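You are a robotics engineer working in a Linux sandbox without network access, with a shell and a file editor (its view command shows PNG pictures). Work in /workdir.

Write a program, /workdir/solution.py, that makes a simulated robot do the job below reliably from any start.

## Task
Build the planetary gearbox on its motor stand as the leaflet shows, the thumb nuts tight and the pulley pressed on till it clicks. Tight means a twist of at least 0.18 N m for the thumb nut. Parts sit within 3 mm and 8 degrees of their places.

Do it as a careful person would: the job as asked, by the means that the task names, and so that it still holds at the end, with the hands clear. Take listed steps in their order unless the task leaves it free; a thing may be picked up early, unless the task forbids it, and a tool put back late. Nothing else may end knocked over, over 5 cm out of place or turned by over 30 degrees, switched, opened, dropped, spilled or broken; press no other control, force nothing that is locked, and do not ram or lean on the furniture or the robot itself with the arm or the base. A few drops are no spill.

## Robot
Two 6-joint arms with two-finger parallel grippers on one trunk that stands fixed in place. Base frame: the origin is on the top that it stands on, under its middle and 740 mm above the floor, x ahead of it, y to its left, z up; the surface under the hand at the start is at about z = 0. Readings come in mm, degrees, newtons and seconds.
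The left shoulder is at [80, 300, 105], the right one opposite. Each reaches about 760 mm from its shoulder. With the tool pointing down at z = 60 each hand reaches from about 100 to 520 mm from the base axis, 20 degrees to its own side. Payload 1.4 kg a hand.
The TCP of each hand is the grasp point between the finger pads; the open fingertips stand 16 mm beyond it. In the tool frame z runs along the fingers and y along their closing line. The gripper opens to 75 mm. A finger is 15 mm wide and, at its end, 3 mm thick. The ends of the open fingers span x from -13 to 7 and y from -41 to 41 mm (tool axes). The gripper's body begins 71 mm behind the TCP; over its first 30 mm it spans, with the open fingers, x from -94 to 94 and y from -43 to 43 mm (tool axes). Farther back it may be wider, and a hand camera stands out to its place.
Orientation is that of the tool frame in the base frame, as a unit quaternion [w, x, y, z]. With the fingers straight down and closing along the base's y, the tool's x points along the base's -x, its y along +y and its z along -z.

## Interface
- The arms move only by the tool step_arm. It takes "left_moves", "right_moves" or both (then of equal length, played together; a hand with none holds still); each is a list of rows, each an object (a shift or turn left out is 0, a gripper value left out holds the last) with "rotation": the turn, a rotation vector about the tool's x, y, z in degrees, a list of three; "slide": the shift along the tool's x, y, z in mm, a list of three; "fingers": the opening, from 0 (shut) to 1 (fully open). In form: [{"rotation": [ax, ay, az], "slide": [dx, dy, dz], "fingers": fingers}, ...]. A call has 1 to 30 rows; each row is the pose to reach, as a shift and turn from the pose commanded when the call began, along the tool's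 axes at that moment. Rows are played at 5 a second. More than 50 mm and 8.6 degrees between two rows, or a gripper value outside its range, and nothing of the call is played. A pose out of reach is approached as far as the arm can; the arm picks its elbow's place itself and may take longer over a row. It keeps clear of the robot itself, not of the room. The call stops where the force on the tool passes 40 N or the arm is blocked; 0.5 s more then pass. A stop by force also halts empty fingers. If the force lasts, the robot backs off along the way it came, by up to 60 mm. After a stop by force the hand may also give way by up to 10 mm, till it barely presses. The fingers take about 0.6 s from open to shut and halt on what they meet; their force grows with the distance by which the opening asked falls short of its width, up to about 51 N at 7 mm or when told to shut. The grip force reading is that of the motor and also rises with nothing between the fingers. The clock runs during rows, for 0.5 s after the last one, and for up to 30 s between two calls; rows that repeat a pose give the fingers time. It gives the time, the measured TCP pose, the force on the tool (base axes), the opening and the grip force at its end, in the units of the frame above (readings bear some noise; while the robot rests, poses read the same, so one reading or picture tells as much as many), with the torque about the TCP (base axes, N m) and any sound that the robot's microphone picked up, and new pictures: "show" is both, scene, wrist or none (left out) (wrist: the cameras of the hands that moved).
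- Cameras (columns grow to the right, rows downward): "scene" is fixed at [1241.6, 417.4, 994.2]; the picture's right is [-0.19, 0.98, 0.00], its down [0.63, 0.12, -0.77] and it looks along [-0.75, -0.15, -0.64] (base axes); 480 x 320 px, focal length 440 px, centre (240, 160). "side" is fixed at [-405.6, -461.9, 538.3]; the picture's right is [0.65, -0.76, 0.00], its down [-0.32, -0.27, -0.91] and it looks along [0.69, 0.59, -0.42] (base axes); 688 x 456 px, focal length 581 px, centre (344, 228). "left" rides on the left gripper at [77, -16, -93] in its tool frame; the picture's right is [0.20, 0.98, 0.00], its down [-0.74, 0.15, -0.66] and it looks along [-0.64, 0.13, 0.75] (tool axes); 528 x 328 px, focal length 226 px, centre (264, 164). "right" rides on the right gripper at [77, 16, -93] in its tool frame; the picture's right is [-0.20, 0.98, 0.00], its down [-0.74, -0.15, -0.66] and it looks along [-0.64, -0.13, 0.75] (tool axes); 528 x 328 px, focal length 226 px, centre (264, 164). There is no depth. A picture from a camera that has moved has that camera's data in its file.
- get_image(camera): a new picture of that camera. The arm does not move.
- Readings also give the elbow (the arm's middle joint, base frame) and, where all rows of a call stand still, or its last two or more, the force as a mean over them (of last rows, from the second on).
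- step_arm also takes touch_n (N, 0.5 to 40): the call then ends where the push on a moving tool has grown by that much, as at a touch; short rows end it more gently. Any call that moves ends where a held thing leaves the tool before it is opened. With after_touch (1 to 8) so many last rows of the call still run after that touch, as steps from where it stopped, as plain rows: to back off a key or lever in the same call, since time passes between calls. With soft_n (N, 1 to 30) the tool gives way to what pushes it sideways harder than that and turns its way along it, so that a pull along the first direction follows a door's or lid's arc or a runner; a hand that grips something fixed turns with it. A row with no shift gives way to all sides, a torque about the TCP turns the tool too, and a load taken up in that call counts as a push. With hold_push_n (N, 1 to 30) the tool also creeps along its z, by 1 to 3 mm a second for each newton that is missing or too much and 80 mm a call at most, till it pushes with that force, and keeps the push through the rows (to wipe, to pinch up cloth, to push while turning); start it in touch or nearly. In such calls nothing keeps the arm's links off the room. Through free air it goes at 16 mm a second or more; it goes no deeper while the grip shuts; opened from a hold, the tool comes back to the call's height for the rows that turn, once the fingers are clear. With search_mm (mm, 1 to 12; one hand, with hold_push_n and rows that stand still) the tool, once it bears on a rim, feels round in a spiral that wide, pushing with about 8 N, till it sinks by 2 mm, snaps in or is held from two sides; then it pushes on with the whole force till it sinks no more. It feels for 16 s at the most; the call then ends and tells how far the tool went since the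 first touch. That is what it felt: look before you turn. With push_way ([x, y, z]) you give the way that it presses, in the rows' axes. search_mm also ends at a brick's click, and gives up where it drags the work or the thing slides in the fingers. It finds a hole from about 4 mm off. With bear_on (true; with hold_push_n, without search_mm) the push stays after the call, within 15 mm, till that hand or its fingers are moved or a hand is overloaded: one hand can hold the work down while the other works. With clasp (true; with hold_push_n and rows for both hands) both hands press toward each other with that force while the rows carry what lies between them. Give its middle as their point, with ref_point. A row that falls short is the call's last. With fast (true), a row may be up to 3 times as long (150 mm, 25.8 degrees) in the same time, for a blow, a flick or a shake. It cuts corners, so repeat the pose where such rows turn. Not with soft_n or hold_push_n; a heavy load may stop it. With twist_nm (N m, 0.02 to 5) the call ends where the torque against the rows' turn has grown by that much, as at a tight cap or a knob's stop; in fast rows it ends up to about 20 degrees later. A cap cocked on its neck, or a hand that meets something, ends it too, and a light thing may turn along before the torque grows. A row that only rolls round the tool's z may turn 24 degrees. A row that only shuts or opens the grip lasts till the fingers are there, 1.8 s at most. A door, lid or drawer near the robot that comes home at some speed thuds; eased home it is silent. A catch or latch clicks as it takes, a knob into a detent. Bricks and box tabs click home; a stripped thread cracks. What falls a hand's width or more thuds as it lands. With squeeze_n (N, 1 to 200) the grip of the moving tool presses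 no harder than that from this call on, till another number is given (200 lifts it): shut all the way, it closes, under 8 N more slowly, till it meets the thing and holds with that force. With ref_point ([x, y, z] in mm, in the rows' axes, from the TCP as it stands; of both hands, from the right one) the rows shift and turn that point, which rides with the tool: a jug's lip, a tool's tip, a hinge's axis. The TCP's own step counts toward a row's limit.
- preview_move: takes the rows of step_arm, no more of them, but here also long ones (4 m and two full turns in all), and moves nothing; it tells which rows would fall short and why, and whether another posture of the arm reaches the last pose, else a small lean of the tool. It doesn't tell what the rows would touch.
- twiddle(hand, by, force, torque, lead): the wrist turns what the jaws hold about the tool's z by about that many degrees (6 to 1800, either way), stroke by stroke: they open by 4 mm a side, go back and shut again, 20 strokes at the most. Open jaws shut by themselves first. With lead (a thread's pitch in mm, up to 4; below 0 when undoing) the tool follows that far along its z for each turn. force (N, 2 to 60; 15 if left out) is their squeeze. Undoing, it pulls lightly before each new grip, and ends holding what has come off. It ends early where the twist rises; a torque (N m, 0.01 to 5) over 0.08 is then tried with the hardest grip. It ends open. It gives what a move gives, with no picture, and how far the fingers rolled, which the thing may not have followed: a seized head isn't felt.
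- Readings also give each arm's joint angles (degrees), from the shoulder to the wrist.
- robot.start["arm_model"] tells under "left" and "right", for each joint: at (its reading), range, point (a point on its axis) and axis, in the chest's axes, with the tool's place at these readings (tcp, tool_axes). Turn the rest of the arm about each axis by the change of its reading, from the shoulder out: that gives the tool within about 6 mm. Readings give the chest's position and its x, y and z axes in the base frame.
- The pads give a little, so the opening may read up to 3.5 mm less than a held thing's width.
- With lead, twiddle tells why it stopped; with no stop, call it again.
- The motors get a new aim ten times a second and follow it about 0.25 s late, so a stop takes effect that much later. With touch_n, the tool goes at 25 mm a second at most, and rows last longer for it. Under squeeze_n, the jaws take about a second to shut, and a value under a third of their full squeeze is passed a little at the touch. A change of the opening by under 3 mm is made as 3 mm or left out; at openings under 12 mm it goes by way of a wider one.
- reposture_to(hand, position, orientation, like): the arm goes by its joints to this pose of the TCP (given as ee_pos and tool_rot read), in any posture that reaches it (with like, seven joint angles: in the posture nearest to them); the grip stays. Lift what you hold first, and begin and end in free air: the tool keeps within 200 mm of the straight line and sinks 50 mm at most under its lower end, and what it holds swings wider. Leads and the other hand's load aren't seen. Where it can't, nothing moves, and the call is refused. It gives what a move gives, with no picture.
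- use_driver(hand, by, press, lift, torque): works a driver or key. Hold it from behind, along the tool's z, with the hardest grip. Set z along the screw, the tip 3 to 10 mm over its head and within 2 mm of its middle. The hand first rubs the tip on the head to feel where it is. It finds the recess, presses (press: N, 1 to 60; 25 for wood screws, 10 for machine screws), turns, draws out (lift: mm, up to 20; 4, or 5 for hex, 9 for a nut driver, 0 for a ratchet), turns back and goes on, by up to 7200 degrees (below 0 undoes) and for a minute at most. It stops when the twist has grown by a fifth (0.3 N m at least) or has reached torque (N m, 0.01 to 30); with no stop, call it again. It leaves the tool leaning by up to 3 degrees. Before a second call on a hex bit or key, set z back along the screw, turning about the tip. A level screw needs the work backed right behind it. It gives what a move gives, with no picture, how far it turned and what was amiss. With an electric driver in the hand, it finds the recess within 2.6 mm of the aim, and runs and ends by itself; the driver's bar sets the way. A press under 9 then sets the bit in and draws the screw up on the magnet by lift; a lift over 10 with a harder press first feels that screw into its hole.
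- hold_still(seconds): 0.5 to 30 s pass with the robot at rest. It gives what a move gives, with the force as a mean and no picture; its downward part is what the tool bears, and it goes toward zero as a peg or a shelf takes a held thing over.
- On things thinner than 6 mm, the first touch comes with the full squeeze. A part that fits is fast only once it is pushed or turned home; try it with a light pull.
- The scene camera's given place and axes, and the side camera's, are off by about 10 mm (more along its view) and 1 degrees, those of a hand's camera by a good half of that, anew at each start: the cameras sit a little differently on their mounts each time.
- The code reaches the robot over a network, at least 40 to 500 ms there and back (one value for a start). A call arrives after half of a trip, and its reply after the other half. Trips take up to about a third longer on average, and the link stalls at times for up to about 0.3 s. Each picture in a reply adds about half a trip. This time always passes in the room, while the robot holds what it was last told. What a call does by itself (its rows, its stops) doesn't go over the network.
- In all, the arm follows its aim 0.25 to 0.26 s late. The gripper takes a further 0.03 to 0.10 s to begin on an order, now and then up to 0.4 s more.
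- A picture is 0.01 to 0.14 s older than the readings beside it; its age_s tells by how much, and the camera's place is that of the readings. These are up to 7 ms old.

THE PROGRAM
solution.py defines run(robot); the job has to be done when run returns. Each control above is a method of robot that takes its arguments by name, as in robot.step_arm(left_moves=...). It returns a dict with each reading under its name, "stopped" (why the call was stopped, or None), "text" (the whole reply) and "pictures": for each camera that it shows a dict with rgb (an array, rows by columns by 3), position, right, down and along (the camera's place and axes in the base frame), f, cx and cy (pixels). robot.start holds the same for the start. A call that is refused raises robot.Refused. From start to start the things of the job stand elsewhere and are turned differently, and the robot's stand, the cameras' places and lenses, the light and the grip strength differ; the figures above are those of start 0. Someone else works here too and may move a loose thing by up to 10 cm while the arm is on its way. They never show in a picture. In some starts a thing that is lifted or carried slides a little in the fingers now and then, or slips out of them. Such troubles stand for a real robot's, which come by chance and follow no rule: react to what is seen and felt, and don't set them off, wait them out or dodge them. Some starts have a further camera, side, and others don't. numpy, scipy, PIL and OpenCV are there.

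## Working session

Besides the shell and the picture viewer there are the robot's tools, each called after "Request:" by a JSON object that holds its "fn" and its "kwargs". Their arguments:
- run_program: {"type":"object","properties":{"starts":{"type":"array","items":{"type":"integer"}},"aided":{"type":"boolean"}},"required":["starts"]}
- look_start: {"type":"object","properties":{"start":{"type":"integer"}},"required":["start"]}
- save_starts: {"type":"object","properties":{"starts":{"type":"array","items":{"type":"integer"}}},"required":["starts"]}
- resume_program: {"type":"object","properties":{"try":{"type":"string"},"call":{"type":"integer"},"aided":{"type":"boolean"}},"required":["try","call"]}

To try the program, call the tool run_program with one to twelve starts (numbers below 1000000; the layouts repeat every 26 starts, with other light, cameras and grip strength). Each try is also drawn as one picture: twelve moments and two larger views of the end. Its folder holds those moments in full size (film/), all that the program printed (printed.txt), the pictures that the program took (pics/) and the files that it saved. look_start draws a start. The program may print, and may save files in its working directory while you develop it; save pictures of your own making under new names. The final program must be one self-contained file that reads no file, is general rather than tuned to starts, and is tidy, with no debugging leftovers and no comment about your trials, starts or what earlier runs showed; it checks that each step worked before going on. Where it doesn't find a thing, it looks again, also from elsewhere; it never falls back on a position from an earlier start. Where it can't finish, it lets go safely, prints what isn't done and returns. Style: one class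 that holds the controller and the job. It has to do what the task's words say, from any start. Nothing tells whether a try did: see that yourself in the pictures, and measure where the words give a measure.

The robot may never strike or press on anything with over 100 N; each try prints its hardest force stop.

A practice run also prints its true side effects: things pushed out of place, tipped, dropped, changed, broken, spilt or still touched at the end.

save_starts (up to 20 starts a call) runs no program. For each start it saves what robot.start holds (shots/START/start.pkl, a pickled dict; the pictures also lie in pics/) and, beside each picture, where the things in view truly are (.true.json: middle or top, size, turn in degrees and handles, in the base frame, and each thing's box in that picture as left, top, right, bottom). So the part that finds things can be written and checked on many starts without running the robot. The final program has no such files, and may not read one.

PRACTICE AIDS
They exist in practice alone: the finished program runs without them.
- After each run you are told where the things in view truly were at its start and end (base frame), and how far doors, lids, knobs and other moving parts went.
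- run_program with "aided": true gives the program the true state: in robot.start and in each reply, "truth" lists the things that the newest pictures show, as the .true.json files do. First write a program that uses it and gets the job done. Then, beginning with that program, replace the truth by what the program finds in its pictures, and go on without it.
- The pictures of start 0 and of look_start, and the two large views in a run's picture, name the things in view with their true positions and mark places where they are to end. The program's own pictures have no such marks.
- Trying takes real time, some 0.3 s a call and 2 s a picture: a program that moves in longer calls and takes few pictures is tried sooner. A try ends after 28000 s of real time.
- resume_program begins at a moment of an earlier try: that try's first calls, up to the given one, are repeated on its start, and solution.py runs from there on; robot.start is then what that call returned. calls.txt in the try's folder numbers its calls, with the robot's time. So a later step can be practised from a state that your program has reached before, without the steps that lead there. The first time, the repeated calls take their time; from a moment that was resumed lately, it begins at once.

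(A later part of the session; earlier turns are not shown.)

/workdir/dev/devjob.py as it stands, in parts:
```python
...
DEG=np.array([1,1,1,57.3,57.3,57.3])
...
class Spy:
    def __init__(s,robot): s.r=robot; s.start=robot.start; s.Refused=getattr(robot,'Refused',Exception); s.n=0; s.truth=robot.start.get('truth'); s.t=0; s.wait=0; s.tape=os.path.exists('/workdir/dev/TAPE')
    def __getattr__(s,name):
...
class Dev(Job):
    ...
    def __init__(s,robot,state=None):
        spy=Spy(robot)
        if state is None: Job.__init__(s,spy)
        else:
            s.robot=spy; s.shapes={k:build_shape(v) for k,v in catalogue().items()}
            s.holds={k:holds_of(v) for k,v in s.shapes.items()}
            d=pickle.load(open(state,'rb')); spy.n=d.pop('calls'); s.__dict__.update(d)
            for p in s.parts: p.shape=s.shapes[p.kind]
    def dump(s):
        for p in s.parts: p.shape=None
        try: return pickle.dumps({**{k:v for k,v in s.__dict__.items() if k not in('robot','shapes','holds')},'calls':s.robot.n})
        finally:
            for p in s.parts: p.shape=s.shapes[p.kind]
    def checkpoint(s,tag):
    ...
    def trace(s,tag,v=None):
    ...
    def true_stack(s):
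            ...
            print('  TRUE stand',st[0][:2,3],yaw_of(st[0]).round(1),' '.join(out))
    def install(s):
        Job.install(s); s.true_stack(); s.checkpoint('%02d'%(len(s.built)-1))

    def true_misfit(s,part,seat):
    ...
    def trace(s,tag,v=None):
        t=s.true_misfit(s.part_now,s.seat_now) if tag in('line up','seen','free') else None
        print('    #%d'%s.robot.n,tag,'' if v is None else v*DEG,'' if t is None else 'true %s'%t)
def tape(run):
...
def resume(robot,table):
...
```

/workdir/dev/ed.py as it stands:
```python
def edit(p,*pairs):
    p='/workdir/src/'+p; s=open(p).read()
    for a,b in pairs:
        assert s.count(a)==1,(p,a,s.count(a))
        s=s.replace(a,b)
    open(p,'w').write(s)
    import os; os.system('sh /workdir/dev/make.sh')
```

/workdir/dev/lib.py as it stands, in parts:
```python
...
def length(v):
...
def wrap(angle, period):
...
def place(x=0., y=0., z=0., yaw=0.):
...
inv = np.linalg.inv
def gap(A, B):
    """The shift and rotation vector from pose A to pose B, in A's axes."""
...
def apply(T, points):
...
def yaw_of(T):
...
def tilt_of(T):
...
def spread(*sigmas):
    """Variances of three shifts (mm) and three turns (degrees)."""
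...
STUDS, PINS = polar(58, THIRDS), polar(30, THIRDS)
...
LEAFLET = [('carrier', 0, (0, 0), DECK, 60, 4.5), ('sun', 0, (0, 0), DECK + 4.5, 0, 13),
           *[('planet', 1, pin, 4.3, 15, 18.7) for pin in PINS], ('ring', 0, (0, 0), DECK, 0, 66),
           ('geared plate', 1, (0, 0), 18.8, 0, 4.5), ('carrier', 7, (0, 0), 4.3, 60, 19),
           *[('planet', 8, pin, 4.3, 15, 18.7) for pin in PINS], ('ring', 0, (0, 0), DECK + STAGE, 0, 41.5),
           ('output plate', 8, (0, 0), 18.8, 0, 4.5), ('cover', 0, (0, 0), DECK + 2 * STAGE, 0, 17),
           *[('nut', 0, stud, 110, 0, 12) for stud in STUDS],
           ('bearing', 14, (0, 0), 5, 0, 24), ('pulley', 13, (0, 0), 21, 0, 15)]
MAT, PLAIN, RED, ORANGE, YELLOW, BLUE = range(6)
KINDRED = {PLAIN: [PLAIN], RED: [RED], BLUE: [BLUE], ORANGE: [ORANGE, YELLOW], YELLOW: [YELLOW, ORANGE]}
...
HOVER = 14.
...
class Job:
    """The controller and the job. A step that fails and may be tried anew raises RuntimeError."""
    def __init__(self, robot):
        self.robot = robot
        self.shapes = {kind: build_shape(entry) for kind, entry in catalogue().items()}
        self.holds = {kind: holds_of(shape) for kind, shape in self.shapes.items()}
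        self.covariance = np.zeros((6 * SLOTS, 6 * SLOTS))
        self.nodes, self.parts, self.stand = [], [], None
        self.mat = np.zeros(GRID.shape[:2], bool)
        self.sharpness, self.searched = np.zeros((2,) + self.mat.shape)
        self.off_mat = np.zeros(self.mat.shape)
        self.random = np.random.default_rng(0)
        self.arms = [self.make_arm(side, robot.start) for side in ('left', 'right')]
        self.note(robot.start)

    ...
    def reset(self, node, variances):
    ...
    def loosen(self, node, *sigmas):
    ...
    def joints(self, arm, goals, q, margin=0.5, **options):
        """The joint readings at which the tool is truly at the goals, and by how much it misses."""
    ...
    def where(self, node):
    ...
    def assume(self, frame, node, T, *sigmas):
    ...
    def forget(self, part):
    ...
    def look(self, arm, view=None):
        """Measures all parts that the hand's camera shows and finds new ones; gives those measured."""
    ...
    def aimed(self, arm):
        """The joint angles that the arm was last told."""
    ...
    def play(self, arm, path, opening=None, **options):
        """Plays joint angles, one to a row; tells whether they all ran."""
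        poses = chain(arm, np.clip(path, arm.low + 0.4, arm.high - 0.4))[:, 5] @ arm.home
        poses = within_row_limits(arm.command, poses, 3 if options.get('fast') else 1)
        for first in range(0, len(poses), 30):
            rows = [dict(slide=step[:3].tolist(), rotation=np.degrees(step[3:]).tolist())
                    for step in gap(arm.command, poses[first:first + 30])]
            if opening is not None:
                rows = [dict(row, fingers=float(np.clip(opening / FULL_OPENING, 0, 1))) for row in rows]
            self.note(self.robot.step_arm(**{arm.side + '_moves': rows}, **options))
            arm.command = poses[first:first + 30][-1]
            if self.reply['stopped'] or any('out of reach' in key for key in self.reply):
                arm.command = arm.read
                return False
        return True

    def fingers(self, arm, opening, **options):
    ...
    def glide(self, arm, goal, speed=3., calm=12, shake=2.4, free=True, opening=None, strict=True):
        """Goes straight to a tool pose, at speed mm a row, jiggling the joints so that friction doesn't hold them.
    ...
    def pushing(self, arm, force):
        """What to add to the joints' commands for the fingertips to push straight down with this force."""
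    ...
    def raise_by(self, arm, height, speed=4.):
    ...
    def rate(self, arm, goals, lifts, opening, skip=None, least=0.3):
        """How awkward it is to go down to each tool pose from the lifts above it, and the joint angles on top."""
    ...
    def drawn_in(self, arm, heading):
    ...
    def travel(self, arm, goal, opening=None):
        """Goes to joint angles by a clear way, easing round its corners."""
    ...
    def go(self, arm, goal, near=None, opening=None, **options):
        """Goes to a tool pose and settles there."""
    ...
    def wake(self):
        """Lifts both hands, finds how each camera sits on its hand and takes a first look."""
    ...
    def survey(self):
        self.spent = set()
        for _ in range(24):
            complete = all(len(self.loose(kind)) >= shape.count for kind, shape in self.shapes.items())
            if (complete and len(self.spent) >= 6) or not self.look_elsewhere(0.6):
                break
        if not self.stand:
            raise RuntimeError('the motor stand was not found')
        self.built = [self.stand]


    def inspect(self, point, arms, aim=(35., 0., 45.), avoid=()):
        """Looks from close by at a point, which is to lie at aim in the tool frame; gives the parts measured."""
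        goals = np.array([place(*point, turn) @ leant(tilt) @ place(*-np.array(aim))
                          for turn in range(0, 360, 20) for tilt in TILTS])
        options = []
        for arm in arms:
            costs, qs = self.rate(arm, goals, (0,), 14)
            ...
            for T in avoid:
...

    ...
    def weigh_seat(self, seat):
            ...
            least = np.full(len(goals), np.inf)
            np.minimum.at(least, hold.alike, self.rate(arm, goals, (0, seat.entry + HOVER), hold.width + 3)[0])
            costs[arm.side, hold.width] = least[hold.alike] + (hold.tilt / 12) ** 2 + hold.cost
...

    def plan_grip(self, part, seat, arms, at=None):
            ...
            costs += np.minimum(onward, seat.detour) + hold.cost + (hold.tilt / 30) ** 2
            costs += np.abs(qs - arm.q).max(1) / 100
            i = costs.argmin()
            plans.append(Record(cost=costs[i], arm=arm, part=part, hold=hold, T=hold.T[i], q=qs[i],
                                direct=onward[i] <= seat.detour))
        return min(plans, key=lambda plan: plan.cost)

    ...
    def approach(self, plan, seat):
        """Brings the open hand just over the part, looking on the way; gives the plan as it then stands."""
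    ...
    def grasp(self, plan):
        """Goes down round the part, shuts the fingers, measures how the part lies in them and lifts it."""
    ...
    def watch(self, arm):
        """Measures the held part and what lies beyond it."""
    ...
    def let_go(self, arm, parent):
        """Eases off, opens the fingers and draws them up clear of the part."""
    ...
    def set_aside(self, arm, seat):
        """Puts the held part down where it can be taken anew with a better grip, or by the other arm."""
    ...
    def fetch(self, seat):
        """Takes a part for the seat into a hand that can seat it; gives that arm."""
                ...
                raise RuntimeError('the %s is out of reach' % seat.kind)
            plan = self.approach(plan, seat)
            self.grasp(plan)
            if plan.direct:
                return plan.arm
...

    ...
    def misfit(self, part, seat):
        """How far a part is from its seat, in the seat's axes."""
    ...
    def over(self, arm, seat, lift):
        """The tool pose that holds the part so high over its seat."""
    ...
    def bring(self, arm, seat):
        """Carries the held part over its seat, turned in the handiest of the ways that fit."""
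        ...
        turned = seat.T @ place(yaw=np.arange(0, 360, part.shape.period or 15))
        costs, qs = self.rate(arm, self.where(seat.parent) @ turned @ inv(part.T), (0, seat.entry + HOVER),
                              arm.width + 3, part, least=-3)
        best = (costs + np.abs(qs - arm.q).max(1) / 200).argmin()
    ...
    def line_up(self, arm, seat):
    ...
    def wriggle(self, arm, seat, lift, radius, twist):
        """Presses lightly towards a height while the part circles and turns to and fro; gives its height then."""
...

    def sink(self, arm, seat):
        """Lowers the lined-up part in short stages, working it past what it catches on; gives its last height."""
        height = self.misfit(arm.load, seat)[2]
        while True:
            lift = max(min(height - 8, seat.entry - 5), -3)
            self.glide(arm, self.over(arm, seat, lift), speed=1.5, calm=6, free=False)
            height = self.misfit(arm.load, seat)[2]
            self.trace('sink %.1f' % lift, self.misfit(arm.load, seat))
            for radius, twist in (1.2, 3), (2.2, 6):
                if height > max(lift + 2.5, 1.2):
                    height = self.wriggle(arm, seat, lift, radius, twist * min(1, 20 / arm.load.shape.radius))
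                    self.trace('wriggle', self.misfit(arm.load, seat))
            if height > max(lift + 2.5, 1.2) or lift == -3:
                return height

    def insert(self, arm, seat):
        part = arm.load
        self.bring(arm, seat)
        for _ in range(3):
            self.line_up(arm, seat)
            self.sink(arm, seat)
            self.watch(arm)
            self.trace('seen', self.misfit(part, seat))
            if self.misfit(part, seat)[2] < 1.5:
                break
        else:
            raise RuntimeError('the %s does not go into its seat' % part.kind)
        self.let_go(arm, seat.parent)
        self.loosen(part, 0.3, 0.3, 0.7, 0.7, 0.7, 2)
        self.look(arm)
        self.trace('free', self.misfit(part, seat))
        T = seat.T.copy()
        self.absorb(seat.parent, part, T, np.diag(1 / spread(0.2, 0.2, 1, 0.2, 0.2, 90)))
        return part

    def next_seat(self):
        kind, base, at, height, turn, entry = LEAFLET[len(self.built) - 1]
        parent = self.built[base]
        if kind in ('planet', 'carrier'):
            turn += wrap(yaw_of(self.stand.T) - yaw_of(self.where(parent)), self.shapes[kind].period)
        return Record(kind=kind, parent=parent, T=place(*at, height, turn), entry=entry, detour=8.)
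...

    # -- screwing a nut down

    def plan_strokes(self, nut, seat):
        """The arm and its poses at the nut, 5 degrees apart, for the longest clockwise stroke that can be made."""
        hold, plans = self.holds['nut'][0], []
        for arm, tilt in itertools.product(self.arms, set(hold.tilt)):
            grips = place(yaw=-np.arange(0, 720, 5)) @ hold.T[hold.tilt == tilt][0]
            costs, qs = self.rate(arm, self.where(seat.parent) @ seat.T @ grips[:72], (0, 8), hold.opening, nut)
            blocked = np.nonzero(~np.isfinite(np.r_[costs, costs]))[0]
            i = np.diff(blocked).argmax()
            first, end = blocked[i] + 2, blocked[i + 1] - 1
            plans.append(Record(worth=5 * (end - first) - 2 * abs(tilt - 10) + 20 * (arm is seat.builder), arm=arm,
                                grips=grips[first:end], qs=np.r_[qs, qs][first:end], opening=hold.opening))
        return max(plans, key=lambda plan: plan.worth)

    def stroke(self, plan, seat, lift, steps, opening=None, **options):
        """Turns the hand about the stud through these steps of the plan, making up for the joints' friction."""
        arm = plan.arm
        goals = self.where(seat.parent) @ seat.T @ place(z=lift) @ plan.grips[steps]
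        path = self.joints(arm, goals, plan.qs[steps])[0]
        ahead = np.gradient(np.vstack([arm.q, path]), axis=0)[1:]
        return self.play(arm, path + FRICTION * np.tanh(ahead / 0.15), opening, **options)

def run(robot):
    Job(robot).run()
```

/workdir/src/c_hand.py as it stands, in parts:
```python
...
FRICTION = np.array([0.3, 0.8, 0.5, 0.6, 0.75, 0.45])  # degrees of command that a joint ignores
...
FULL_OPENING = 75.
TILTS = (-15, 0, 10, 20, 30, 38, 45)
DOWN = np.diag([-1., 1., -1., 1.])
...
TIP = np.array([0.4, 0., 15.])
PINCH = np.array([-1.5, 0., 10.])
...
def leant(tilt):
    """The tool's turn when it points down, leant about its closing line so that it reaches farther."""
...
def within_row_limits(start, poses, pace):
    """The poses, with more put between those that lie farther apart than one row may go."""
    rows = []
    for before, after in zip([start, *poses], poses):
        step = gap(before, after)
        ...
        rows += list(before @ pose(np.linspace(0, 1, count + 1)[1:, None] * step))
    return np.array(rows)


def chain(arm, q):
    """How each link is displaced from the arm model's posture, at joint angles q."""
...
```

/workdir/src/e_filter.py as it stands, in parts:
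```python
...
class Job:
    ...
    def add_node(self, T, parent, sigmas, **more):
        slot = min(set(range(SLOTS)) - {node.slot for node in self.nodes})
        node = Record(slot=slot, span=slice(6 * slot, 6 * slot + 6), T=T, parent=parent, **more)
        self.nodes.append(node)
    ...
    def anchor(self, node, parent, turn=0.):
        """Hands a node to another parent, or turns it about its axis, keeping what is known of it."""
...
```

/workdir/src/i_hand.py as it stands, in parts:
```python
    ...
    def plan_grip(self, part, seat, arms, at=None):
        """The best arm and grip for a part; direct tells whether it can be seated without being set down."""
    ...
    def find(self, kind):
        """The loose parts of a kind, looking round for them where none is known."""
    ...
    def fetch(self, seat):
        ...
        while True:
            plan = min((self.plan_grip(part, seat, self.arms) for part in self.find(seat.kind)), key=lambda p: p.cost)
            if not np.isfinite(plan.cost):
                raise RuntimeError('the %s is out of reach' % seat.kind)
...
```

```bash
cd /workdir; python3 - <<'E'
import sys; sys.path.insert(0,'/workdir/dev')
from ed import edit
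edit('c_hand.py',('''    """The poses, with more put between those that lie farther apart than one row may go."""
    rows = []
    for before, after in zip([start, *poses], poses):''','''    """The poses, with more put before any that is farther off than one row may go, and which pose each leads to."""
    rows, sources = [], []
    for i, (before, after) in enumerate(zip([start, *poses], poses)):'''),
('''    return np.array(rows)


def chain''','''        sources += [i] * count
    return np.array(rows), sources


def chain'''))
edit('g_move.py',('''        """Plays joint angles, one to a row; tells whether they all ran."""''','''        """Plays joint angles, one to a row, with one opening or one for each; tells whether they all ran."""'''),
('''        poses = within_row_limits(arm.command, poses, 3 if options.get('fast') else 1)
''','''        poses, sources = within_row_limits(arm.command, poses, 3 if options.get('fast') else 1)
        self.active = arm
'''),
('''                rows = [dict(row, fingers=float(np.clip(opening / FULL_OPENING, 0, 1))) for row in rows]
''','''                shares = np.clip(np.broadcast_to(opening, len(path)) / FULL_OPENING, 0, 1)
                rows = [dict(row, fingers=float(shares[i])) for row, i in zip(rows, sources[first:])]
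'''),
('''            arm.command = poses[first:first + 30][-1]
''','''            self.heard += str(self.reply.get('heard') or '')
            arm.command = poses[first:first + 30][-1]
'''))
edit('b_shapes.py',('''*[('nut', 0, stud, 110, 0, 12) for stud in STUDS],''','''*[('nut', 14, stud, 5, 0, 12) for stud in STUDS],'''),
('''MAT, PLAIN, RED''','''# How far above its seat a part is let go: a nut where its thread begins, the bearing where the fingers meet the hub.
RELEASE = {'nut': 6., 'bearing': 5.}
PITCH, TIGHT = 1., 0.18
MAT, PLAIN, RED'''))
edit('e_filter.py',('''        self.nodes, self.parts, self.stand = [], [], None
''','''        self.nodes, self.parts, self.built, self.stand = [], [], [], None
        self.active, self.heard, self.spent = None, '', set()
'''))
edit('h_find.py',('''        self.spent = set()
        for _ in range(24):''','''        for _ in range(24):'''))
s=open('src/h_find.py').read(); s=s[:s.index('\n\n    def inspect')]; open('src/h_find.py','w').write(s.rstrip('\n')+'\n')
s=open('src/i_hand.py').read()
s=s[:s.index('    def sink(self')]+'''    def sink(self, arm, seat):
        """Lowers the lined-up part in short stages, working it past what it catches on."""
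        height, lowest = self.misfit(arm.load, seat)[2], seat.release - 3
        self.loosen(self.stand, 0.3, 0.3, 0, 0, 0, 0.3)
        while True:
            lift = max(min(height - 8, seat.entry - 5), lowest)
            allowed = max(lift + 2.5, seat.release + 1.2) + 4 * (seat.kind == 'pulley')
            self.glide(arm, self.over(arm, seat, lift), speed=1.5, calm=6, free=False)
            height = self.misfit(arm.load, seat)[2]
            self.trace('sink %.1f' % lift, self.misfit(arm.load, seat))
            for radius, twist in (1.2, 3), (2.2, 6):
                if height > allowed:
                    height = self.wriggle(arm, seat, lift, radius, twist * min(1, 20 / arm.load.shape.radius))
                    self.trace('wriggle', self.misfit(arm.load, seat))
            if height > allowed or lift == lowest:
                return

    def press(self, arm, force):
        """Pushes straight down ever harder and eases off again; tells whether something clicked."""
        self.heard, q = '', arm.q
        for share in np.array([0.2, 0.35, 0.5]), np.array([0.6, 0.7, 0.75]), np.array([0.85, 0.95, 1, 1]):
            ran = self.play(arm, q + share[:, None] * self.pushing(arm, force))
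            self.trace('press %s %s' % (self.reply[arm.side + '_ft_force'], arm.read[:3, 3].round(1)))
            if 'click' in self.heard or not ran:
                break
        self.play(arm, np.array([(self.aimed(arm) + arm.q) / 2, arm.q]))
        return 'click' in self.heard

    def insert(self, arm, seat):
        """Puts the held part into its seat and lets go of it."""
        part = arm.load
        self.bring(arm, seat)
        for _ in range(3):
            self.line_up(arm, seat)
            self.sink(arm, seat)
            if seat.kind == 'pulley' and self.misfit(part, seat)[2] < seat.entry - 4:
                seat.clicked = self.press(arm, 34)
            self.watch(arm)
            self.trace('seen', self.misfit(part, seat))
            if self.misfit(part, seat)[2] < seat.release + 1.5 or seat.clicked:
                break
        else:
            raise RuntimeError('the %s does not go into its seat' % part.kind)
        seat.part = part
        self.let_go(arm, seat.parent)
        self.loosen(part, 0.3, 0.3, 0.7 + 2 * (seat.kind == 'bearing'), 0.7, 0.7, 2)
        self.look(arm)
        self.trace('free', self.misfit(part, seat))

    def push_home(self, seat):
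        """Presses a part on the output shaft down with a fingertip on either side of the shaft."""
        part, opening = seat.part, 20.
        grips = np.array([place(z=part.shape.height - apply(leant(tilt), TIP[None] - PINCH)[0, 2], yaw=turn)
                          @ leant(tilt) @ place(*-PINCH) for turn in range(0, 360, 15) for tilt in TILTS])
        options = []
        for arm in self.arms:
            costs, qs = self.rate(arm, self.where(part) @ grips, (2, 24), opening, part)
            costs += (tilt_of(grips @ DOWN) / 12) ** 2 + np.abs(qs - arm.q).max(1) / 100
            options.append((costs.min(), arm, grips[costs.argmin()], qs[costs.argmin()]))
        cost, arm, grip, q = min(options, key=lambda option: option[0])
        if not np.isfinite(cost):
            raise RuntimeError('the %s cannot be pressed home' % part.kind)
        for lift in 24, 4:
            self.go(arm, place(z=lift) @ self.where(part) @ grip, q, opening)
            self.look(arm)
        self.glide(arm, place(z=-2) @ self.where(part) @ grip, calm=6, free=False)
        seat.clicked = self.press(arm, 34)
        self.raise_by(arm, 26)
        self.loosen(part, 0, 0, 3, 1, 1, 0)
        self.look(arm)
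        self.trace('pushed', self.misfit(part, seat))
'''
s=s.replace("self.rate(arm, goals, (0, seat.entry + HOVER), hold.width + 3)[0])","self.rate(arm, goals, seat.lifts, hold.width + 3)[0])")
s=s.replace("""@ turned @ inv(part.T), (0, seat.entry + HOVER),
                              arm.width + 3, part, least=-3)""","""@ turned @ inv(part.T), seat.lifts,
                              arm.width + 3, part, least=-3)""")
s=s.replace("""            costs += np.abs(qs - arm.q).max(1) / 100
            i = costs.argmin()""","""            costs += np.abs(qs - arm.q).max(1) / 100
            for failed in seat.failed_grips:
                costs += 6 * np.exp(-length(gap(failed, goals) / (30, 30, 10, 0.5, 0.5, 0.5)) ** 2)
            i = costs.argmin()""")
s=s.replace("""            plan = self.approach(plan, seat)
            self.grasp(plan)
""","""            seat.failed_grips.append(self.where(plan.part) @ plan.T)
            plan = self.approach(plan, seat)
            self.grasp(plan)
            seat.failed_grips.pop()
""")
open('src/i_hand.py','w').write(s)
open('src/j_nut.py','w').write('''
    # -- screwing a nut down

    def plan_strokes(self, seat):
        """The arm and grip that give the longest clockwise stroke round a nut on its stud."""
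        hold, axis, plans = self.holds['nut'][0], self.where(seat.parent) @ seat.T, []
        for arm, tilt in itertools.product(self.arms, np.unique(hold.tilt)):
            grips = place(z=1, yaw=-5. * np.arange(72)) @ hold.T[hold.tilt == tilt][0]
            costs, qs = self.rate(arm, axis @ grips, (0, seat.release), hold.opening, seat.part)
            blocked = np.nonzero(np.tile(np.isinf(costs), 2))[0]
            i = np.diff(blocked).argmax()
            free = np.arange(blocked[i] + 2, blocked[i + 1] - 1) % 72
            if len(free) > 12 and np.isfinite(self.rate(arm, axis @ grips[free[[len(free) // 2]]], (28,), hold.opening)[0]):
                plans.append(Record(arm=arm, seat=seat, grip=grips[free[0]], span=5. * (len(free) - 1), qs=qs[free],
                                    tilt=tilt, opening=hold.opening, drift=np.zeros((2, 3))))
        if not plans:
            raise RuntimeError('no hand has room to turn the nut')
        return max(plans, key=lambda plan: plan.span - 2 * abs(plan.tilt - 10) + 20 * (plan.arm is self.active))

    def round_nut(self, plan, angles):
        """The tool's poses at the nut, so many degrees into the stroke."""
        seat = plan.seat
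        return self.where(seat.parent) @ seat.T @ place(z=seat.release, yaw=-angles) @ plan.grip

    def stroke(self, plan, start, end):
        """Joint angles for a quick turn round the nut that make up for friction and for what earlier ones missed by."""
        count = int(abs(end - start) / 24) + 2
        angles = start + (end - start) * np.clip((np.arange(1, count + 1) - 0.5) / (count - 1), 0, 1)
        drift = np.c_[1 - angles / plan.span, angles / plan.span] @ plan.drift
        path = self.joints(plan.arm, place(*-drift.T) @ self.round_nut(plan, angles),
                           plan.qs[np.round(angles / 5).astype(int)])[0]
        return path + FRICTION * np.tanh(np.gradient(path, axis=0) / 0.15)

    def check_stroke(self, plan, angle):
        """Looks at the nut from between the open fingers and notes how far the hand has drifted off it."""
        arm, nut = plan.arm, plan.seat.part
        self.look(arm)
        if nut.misses > 3:
            raise RuntimeError('the nut is not seen on its stud')
        point = inv(plan.grip)[:, 3] + (0, 0, 0, 0)
        miss = ((self.where(arm) - self.round_nut(plan, angle)) @ point)[:3]
        self.trace('stroke %d %s' % (angle, miss.round(1)))
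        plan.drift[int(angle > 0)] += np.clip(0.6 * miss, -3, 3)

    def run_down(self, plan, degrees):
        """Spins the nut with a grip so light that it slips once the nut is down."""
        arm, seat, angle = plan.arm, plan.seat, plan.span / 2
        light = self.holds['nut'][0].width - 2.5
        while degrees > 0:
            self.play(arm, self.stroke(plan, angle, 0), plan.opening, fast=True)
            self.check_stroke(plan, 0)
            path = self.stroke(plan, 0, plan.span)
            path = np.vstack([self.aimed(arm), path, path[-1], path[-1]])
            if not self.play(arm, path, [light] * (len(path) - 1) + [plan.opening], fast=True):
                raise RuntimeError('the stroke round the nut was stopped: %s' % self.reply['stopped'])
            angle, degrees = plan.span, degrees - (plan.span - 5)
            seat.release = max(seat.release - PITCH * plan.span / 360, 0)
            seat.part.T = seat.T @ place(z=seat.release)
            self.reset(seat.part, spread(0.3, 0.3, 0.7, 0.3, 0.3, 0.01))
            self.loosen(self.stand, 0.7, 0.7, 0, 0, 0, 0.7)
            self.check_stroke(plan, angle)
        self.play(arm, self.stroke(plan, angle, plan.span / 2), plan.opening, fast=True)

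    def tighten(self, plan):
        """Grips hard, leans on the nut so that the stand stays put, and turns it in steps; gives the twist felt."""
        arm, first = plan.arm, plan.span / 2 - 27
        self.glide(arm, self.round_nut(plan, first), speed=12, calm=8)
        self.fingers(arm, 0)
        push, axis = self.pushing(arm, 16), self.where(plan.seat.parent) @ plan.seat.T
        goals = axis @ place(yaw=-6. * np.arange(10)) @ inv(axis) @ self.where(arm)
        path, twists = self.joints(arm, goals, arm.q)[0] + push, [0.]
        self.play(arm, np.array([arm.q + push / 2, path[0]]))
        for q in path[1:]:
            ran = self.play(arm, q[None])
            twists.append(self.reply[arm.side + '_moment'][2])
            if not ran or np.mean(twists[-2:]) > 2 * TIGHT or (len(twists) > 5 and max(twists) < TIGHT):
                break
        self.trace('twists %s' % twists)
        self.play(arm, np.array([(self.aimed(arm) + arm.q) / 2, arm.q, arm.q]), [0, 0, plan.opening])
        self.loosen(self.stand, 1, 1, 0, 0, 0, 3)
        self.look(arm)
        return np.convolve(twists, (0.5, 0.5)).max()

    def screw(self, seat):
        """Runs the nut down its stud and tightens it."""
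        plan = self.plan_strokes(seat)
        arm = plan.arm
        self.trace('strokes %s tilt %d span %d' % (arm.side, plan.tilt, plan.span))
        goal = self.round_nut(plan, plan.span / 2)
        self.go(arm, place(z=28 - seat.release) @ goal, plan.qs[len(plan.qs) // 2], plan.opening)
        self.look(arm)
        self.glide(arm, self.round_nut(plan, plan.span / 2))
        for _ in range(4):
            self.run_down(plan, 360 * seat.release / PITCH + 100)
            if self.tighten(plan) > 1.5 * TIGHT:
                return self.raise_by(arm, 28)
        raise RuntimeError('the nut does not get tight')
''')
open('src/k_run.py','w').write('''
    # -- the whole job

    def next_seat(self):
        kind, base, at, height, turn, entry = LEAFLET[len(self.built) - 1]
        parent, release = self.built[base], RELEASE.get(kind, 0.)
        if kind in ('planet', 'carrier'):
            turn += wrap(yaw_of(self.stand.T) - yaw_of(self.where(parent)), self.shapes[kind].period)
        return Record(kind=kind, parent=parent, T=place(*at, height, turn), entry=entry, release=release,
                      lifts=(release, entry + HOVER), detour=8., failed_grips=[], part=None, clicked=False)

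    def install(self, seat):
        """One attempt at a step of the leaflet, going on from where the last one ended."""
        if not seat.part:
            self.insert(next((arm for arm in self.arms if arm.load), None) or self.fetch(seat), seat)
        if seat.kind == 'nut':
            self.screw(seat)
        elif seat.kind == 'bearing' and self.misfit(seat.part, seat)[2] > 1.2:
            self.push_home(seat)
        elif seat.kind == 'pulley' and not seat.clicked:
            self.push_home(seat)
            if not seat.clicked:
                raise RuntimeError('the pulley has not clicked')
        miss = self.misfit(seat.part, seat)
        if length(miss[:3]) > 2.5 or length(miss[3:5]) > 0.06:
            raise RuntimeError('the %s does not sit in its place' % seat.kind)
        self.assume(seat.parent, seat.part, seat.T, 0.2, 0.2, 1, 0.2, 0.2, 90)
        self.built.append(seat.part)

    def recover(self, seat, attempt):
        """Gets the hand clear of whatever it met, and takes stock."""
        arm = self.active
        part = arm.load
        if part and arm.width < arm.grip_width - 5:
            self.forget(part)
            arm.load = part = None
            self.searched[:], self.spent = 0, set()
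        if not part:
            self.fingers(arm, arm.width + 12)
        self.raise_by(arm, 30)
        self.look(arm)
        if part and attempt % 2:
            self.set_aside(arm, seat)

    def build(self):
        self.wake()
        self.survey()
        while len(self.built) <= len(LEAFLET):
            self.do_step()

    def do_step(self):
        seat = self.next_seat()
        for attempt in range(7):
            try:
                if attempt:
                    self.recover(seat, attempt - 1)
                return self.install(seat)
            except (RuntimeError, self.robot.Refused) as trouble:
                print('Step %d: %s.' % (len(self.built), trouble))
        raise RuntimeError('the %s could not be fitted' % seat.kind)

    def withdraw(self):
        """Leaves both hands empty and drawn in."""
        for arm in self.arms:
            self.travel(arm, self.drawn_in(arm, arm.q[0]))

    def run(self):
        try:
            self.build()
            print('The gearbox is built.')
        except (RuntimeError, self.robot.Refused) as trouble:
            print('Stopped: %s. Not done: %s.' % (trouble, ', '.join(step[0] for step in LEAFLET[max(len(self.built) - 1, 0):])))
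        self.withdraw()

''')
E
sh dev/make.sh; python3 - <<'E'
s=open('/workdir/dev/devjob.py').read()
s=s.replace("""    def install(s):
        Job.install(s); s.true_stack(); s.checkpoint('%02d'%(len(s.built)-1))
""","""    def do_step(s):
        Job.do_step(s); s.true_stack(); s.checkpoint('%02d'%(len(s.built)-1))
    def install(s,seat):
        s.seat_now=seat
        try: Job.install(s,seat)
        except RuntimeError:
            s.fails=getattr(s,'fails',0)+1; s.true_stack(); s.checkpoint('fail%d'%s.fails); raise
""")
s=s.replace("""        print('    #%d'%s.robot.n,tag,'' if v is None else v*DEG,'' if t is None else 'true %s'%t)""","""        if tag.startswith(('stroke ','twists')): t=[(x['centre'],x['yaw'],x['tilt']) for x in s.robot.truth or [] if 'stand' in x['name'] or ('nut' in x['name'] and length(x['centre']-s.where(s.part_now)[:3,3])<25)]
        print('    #%d'%s.robot.n,tag,'' if v is None else v*DEG,'' if t is None or len(t)==0 else 'true %s'%t,flush=True)""")
s=s.replace("if t=='line up'","if t=='line up'").replace("tag in('line up','seen','free')","tag in('line up','seen','free','pushed')")
s=s.replace("""            for p in s.parts: p.shape=s.shapes[p.kind]
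    def dump""","""            for p in s.parts: p.shape=s.shapes[p.kind]
            s.__dict__.setdefault('heard',''); s.__dict__.setdefault('active',s.arms[0])
    def dump""")
s=s.replace("""        for p in s.parts: p.shape=None
        try: return""","""        if getattr(s,'part_now',None) not in s.parts: s.part_now=None
        for p in s.parts: p.shape=None
        try: return""")
open('/workdir/dev/devjob.py','w').write(s)
E
grep -n "in self.parts\|in self.arms\|in seen\|not in" dev/lib.py | head -40
```

```text
675:        return self.tool(node, node.q) if node in self.arms else self.where(node.parent) @ node.T
679:        J = np.zeros((6, 6 * SLOTS)) if node is None or node in self.arms else self.twists(node.parent)
682:        if node in self.arms:
736:        return [part for part in self.parts if part.parent is None and kind in (None, part.kind)]
766:            if first in self.parts and length(gap(first.T, second.T)[:2]) < min(first.shape.radius, second.shape.radius):
769:        return [part for part in seen if part in self.parts]
779:        others = [(other.shape, back @ self.where(other)) for other in self.parts if other is not part]
866:        if part.parent in self.arms and part.parent is not view.arm:
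881:        known = outline_mask(view, [apply(back @ self.where(part), part.shape.hull) for part in seen], 2)
915:                taken = any(length(gap(self.where(p), spot)[:2]) < p.shape.radius for p in seen + new)
943:            if self.stand in seen or fit.scale < 0.5:
954:            if other is not part and other not in seen and other is not self.stand and \
980:        hulls = [apply(back @ self.where(part), part.shape.hull) for part in self.parts]
987:        for spot, radius in [(arm.foot, 130) for arm in self.arms] + [(p.T, p.shape.radius + 15) for p in self.loose()]:
1013:        for arm in self.arms:
1124:        for part in self.parts:
1125:            if part is not skip and part.parent not in self.arms:
1248:        for arm in self.arms:
1257:        for arm in self.arms:
1272:        reach = np.min([length(cells - arm.foot[:3, 3]) for arm in self.arms], 0)
1277:        for arm in self.arms:
1279:            qs = qs[[(arm.side, *q) not in self.spent for q in qs]]
1352:            if part not in self.look(arm):
1362:            if part not in self.look(arm):
1398:        if part not in seen:
1420:        for spot, radius in [(arm.foot[:3, 3], 130) for arm in self.arms] + [(np.zeros(3), 80)]:
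1572:        for arm in self.arms:
1699:            self.insert(next((arm for arm in self.arms if arm.load), None) or self.fetch(seat), seat)
1748:        for arm in self.arms:
```

```bash
cd /workdir; python3 - <<'E'
import sys; sys.path.insert(0,'/workdir/dev')
from ed import edit
edit('e_filter.py',('''        node = Record(slot=slot,''','''        self.node_count += 1
        node = Record(number=self.node_count, slot=slot,'''),
("self.active, self.heard, self.spent = None, '', set()","self.active, self.heard, self.spent, self.node_count = None, '', set(), 0"))
edit('i_hand.py',('''            plan = min((self.plan_grip(part, seat, self.arms) for part in self.find(seat.kind)), key=lambda p: p.cost)
''','''            parts = [seat.part] if seat.part in self.parts else self.find(seat.kind)
            plan = min((self.plan_grip(part, seat, self.arms) for part in parts), key=lambda p: p.cost)
'''),
('''            seat.failed_grips.pop()
''','''            seat.failed_grips.pop()
            seat.part = plan.part
'''),
('''        seat.part = part
        self.let_go(arm, seat.parent)''','''        seat.placed = True
        self.let_go(arm, seat.parent)'''))
edit('j_nut.py',("inv(plan.grip)[:, 3] + (0, 0, 0, 0)","inv(plan.grip)[:, 3]"))
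edit('k_run.py',("part=None, clicked=False)","part=None, placed=False,\n                      clicked=False)"),
("        if not seat.part:\n","        if not seat.placed:\n"),
('''            raise RuntimeError('the %s does not sit in''','''            seat.placed = seat.kind in ('nut', 'bearing', 'pulley')
            raise RuntimeError('the %s does not sit in'''))
s=open('/workdir/dev/devjob.py').read()
s=s.replace("s.__dict__.setdefault('heard','');","s.__dict__.setdefault('heard',''); s.__dict__.setdefault('node_count',1000);")
open('/workdir/dev/devjob.py','w').write(s)
E
cat > solution.py <<'E'
import sys; sys.path.insert(0,'/workdir/dev')
from devjob import *
def run(robot):
    j=resume(robot,{1:(28,'nut_ready')})
    try:
        old=j.seat_now; part=j.part_now; arm=j.arms[0]
        j.raise_by(arm,28)
        seat=j.next_seat(); j.anchor(part,seat.parent)
        seat.T=place(*min(STUDS,key=lambda s:length(s-part.T[:2,3])),5); print(seat.T[:3,3],part.T[:3,3],old.T[:3,3])
        j.built+=[part,part]
        j.checkpoint('16')
        LEAFLET[16]=('nut',14,STUDS[(np.argmin(length(STUDS-seat.T[:2,3]))+1)%3],5,0,12)
        while len(j.built)<=19: j.do_step()
        j.withdraw()
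    except Exception: traceback.print_exc(file=sys.stdout,limit=-3); j.checkpoint('fail')
E
```

```text
(no output)
```

```bash
cd /workdir; cat > solution.py <<'E'
import sys; sys.path.insert(0,'/workdir/dev')
from devjob import *
def run(robot):
    j=resume(robot,{1:(28,'nut_ready')})
    old=j.seat_now; part=j.part_now; arm=j.arms[0]
    j.raise_by(arm,28)
    j.anchor(part,j.built[14])
    j.built+=[part,part,part]
    LEAFLET[16]=('nut',14,STUDS[(np.argmin(length(STUDS-part.T[:2,3]))+1)%3],5,0,12)
    for n in 18,19,17:
        try:
            j.built=(j.built+[part]*3)[:n]; j.do_step()
        except Exception: traceback.print_exc(file=sys.stdout,limit=-3); j.checkpoint('fail'); break
    j.withdraw()
E
```

```text
(no output)
```

Request:
{"fn": "resume_program", "kwargs": {"try": "028_start1", "call": 574, "aided": true}}

```text
start 1: the program ran to its end; ended at 1581 s after 199 calls; force stops 0; side effects: none; picture: runs/031_start1/film.png
truly, at the start (base frame, mm): gearbox motor stand middle [331.0, 153.0, 61.0], turned 114.0 degrees; planet carrier middle [253.0, 536.0, 12.0], turned 26.0 degrees; sun gear middle [206.0, 160.0, 7.0], turned 91.0 degrees; planet gear middle [135.0, -35.0, 7.0], turned -115.0 degrees; planet gear middle [149.0, -220.0, 7.0], turned -5.0 degrees; planet gear middle [449.0, -128.0, 7.0], turned 22.0 degrees; ring gear middle [473.0, 332.0, 12.0], turned -104.0 degrees; geared carrier plate middle [418.0, 656.0, 12.0], turned -168.0 degrees; planet carrier middle [386.0, 472.0, 12.0], turned 170.0 degrees; planet gear middle [325.0, 299.0, 7.0], turned -119.0 degrees; planet gear middle [121.0, 42.0, 7.0], turned -85.0 degrees; planet gear middle [494.0, -19.0, 7.0], turned -109.0 degrees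; ring gear middle [257.0, 397.0, 12.0], turned -179.0 degrees; output plate middle [244.0, 664.0, 18.0], turned 148.0 degrees; gearbox cover middle [385.0, -25.0, 7.0], turned -87.0 degrees; ball bearing middle [49.0, -90.0, 5.0], turned -70.0 degrees
truly, at the end (base frame, mm): gearbox motor stand middle [337.0, 155.0, 61.0], turned 111.0 degrees; planet gear middle [323.0, 193.0, 91.0], turned 84.0 degrees; ring gear middle [335.0, 159.0, 93.0], turned 111.0 degrees; planet carrier middle [331.0, 172.0, 91.0], turned 111.0 degrees; planet gear middle [314.0, 142.0, 91.0], turned -36.0 degrees; ring gear middle [326.0, 166.0, 68.0], turned -9.0 degrees; output plate middle [328.0, 160.0, 117.0], turned -130.0 degrees; gearbox cover middle [337.0, 170.0, 112.0], turned -129.0 degrees; ball bearing middle [333.0, 165.0, 115.0], turned -70.0 degrees; thumb nut middle [282.0, -133.0, 7.0], turned 178.0 degrees; thumb nut middle [455.0, -248.0, 7.0], turned -80.0 degrees; thumb nut middle [369.0, 210.0, 117.0], turned -176.0 degrees; belt pulley middle [333.0, 165.0, 128.0], turned -178.0 degrees
.5 79.0 y-60 t0) plan(14.4 -26.1 84.0 y-12 t0) ring(-0.5 -0.7 56.0 y-0 t0) outp(-1.1 -0.1 98.0 y-60 t0) cove(-0.3 -0.3 105.0 y0 t0) bear(-0.3 -0.2 110.0 y-0 t0) nut(-29.4 49.6 110.0 y0 t0) pull(-0.3 -0.2 119.0 y-0 t0)
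== fail5 call 741 t=1527 real 3491 cpu 23
Step 19: the pulley has not clicked.
   look 239 BAD ['planet 0.30 c1.00 s2 e0.4 x1.3']
   look 240 BAD ['planet 0.30 c1.00 s1 e0.4 x1.5']
    #751 press [-0.6, -0.2, 13.5] [336.3 170.3 151.6]  
    #752 press [-0.5, 0.0, 22.6] [335.7 171.4 149.5]  
    #753 press [0.4, -0.6, 29.6] [335.7 171.3 146.2]  
   look 241 BAD ['planet 0.29 c1.00 s1 e0.4 x1.3', 'planet 0.40 c1.00 s1 e0.2 x1.2']
    #756 pushed [-0.01 -0.3  -1.19  0.35 -0.35  0.7 ] true [-0.76 -0.11  0.    0.55]
  TRUE stand [333.24 164.8 ] -69.0 plan(-30.0 0.5 84.0 y-12 t0) ring(-0.5 -0.4 80.0 y0 t0) carr(-0.0 0.5 79.0 y-60 t0) plan(14.4 -26.1 84.0 y-12 t0) ring(-0.5 -0.7 56.0 y-0 t0) outp(-1.0 -0.1 98.0 y59 t0) cove(-0.3 -0.3 105.0 y0 t0) bear(-0.3 -0.2 110.0 y-0 t0) nut(-29.4 49.6 110.0 y0 t0) pull(-0.3 -0.2 119.0 y0 t0)
== fail6 call 756 t=1552 real 3709 cpu 25
Step 19: the pulley has not clicked.
   look 242 BAD ['planet 0.37 c1.00 s2 e0.2 x1.1']
   look 243 BAD ['planet 0.28 c1.00 s2 e0.4 x1.3']
   look 244 BAD ['planet 0.24 c1.00 s2 e0.4 x1.5']
    #766 press [1.2, 0.0, 16.1] [335.6 170.5 151.7]  
    #767 press [0.6, -1.0, 24.9] [334.6 171.4 149.4]  
    #768 press [0.3, -0.7, 31.0] [334.8 170.8 146.5]  
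   look 245 BAD ['planet 0.28 c1.00 s3 e0.4 x1.3']
    #771 pushed [-0.01 -0.29 -1.28  0.41 -0.5   0.74] true [-0.76 -0.11  0.    0.57]
  TRUE stand [333.24 164.8 ] -69.0 plan(-30.0 0.5 84.0 y-12 t0) ring(-0.5 -0.4 80.0 y0 t0) carr(-0.0 0.5 79.0 y-60 t0) plan(14.4 -26.1 84.0 y-12 t0) ring(-0.5 -0.7 56.0 y-0 t0) outp(-1.0 -0.1 98.0 y59 t0) cove(-0.3 -0.3 105.0 y0 t0) bear(-0.3 -0.2 110.0 y-0 t0) nut(-29.4 49.6 110.0 y0 t0) pull(-0.3 -0.2 119.0 y0 t0)
== fail7 call 771 t=1577 real 3924 cpu 27
Step 19: the pulley has not clicked.
Traceback (most recent call last):
  File "solution.py", line 12, in run
    j.built=(j.built+[part]*3)[:n]; j.do_step()
                                    ~~~~~~~~~^^
  File "/workdir/dev/devjob.py", line 86, in do_step
    Job.do_step(s); s.true_stack(); s.checkpoint('%02d'%(len(s.built)-1))
    ~~~~~~~~~~~^^^
  File "/workdir/dev/lib.py", line 1749, in do_step
    raise RuntimeError('the %s could not be fitted' % seat.kind)
RuntimeError: the pulley could not be fitted
== fail call 771 t=1577 real 3924 cpu 27
```

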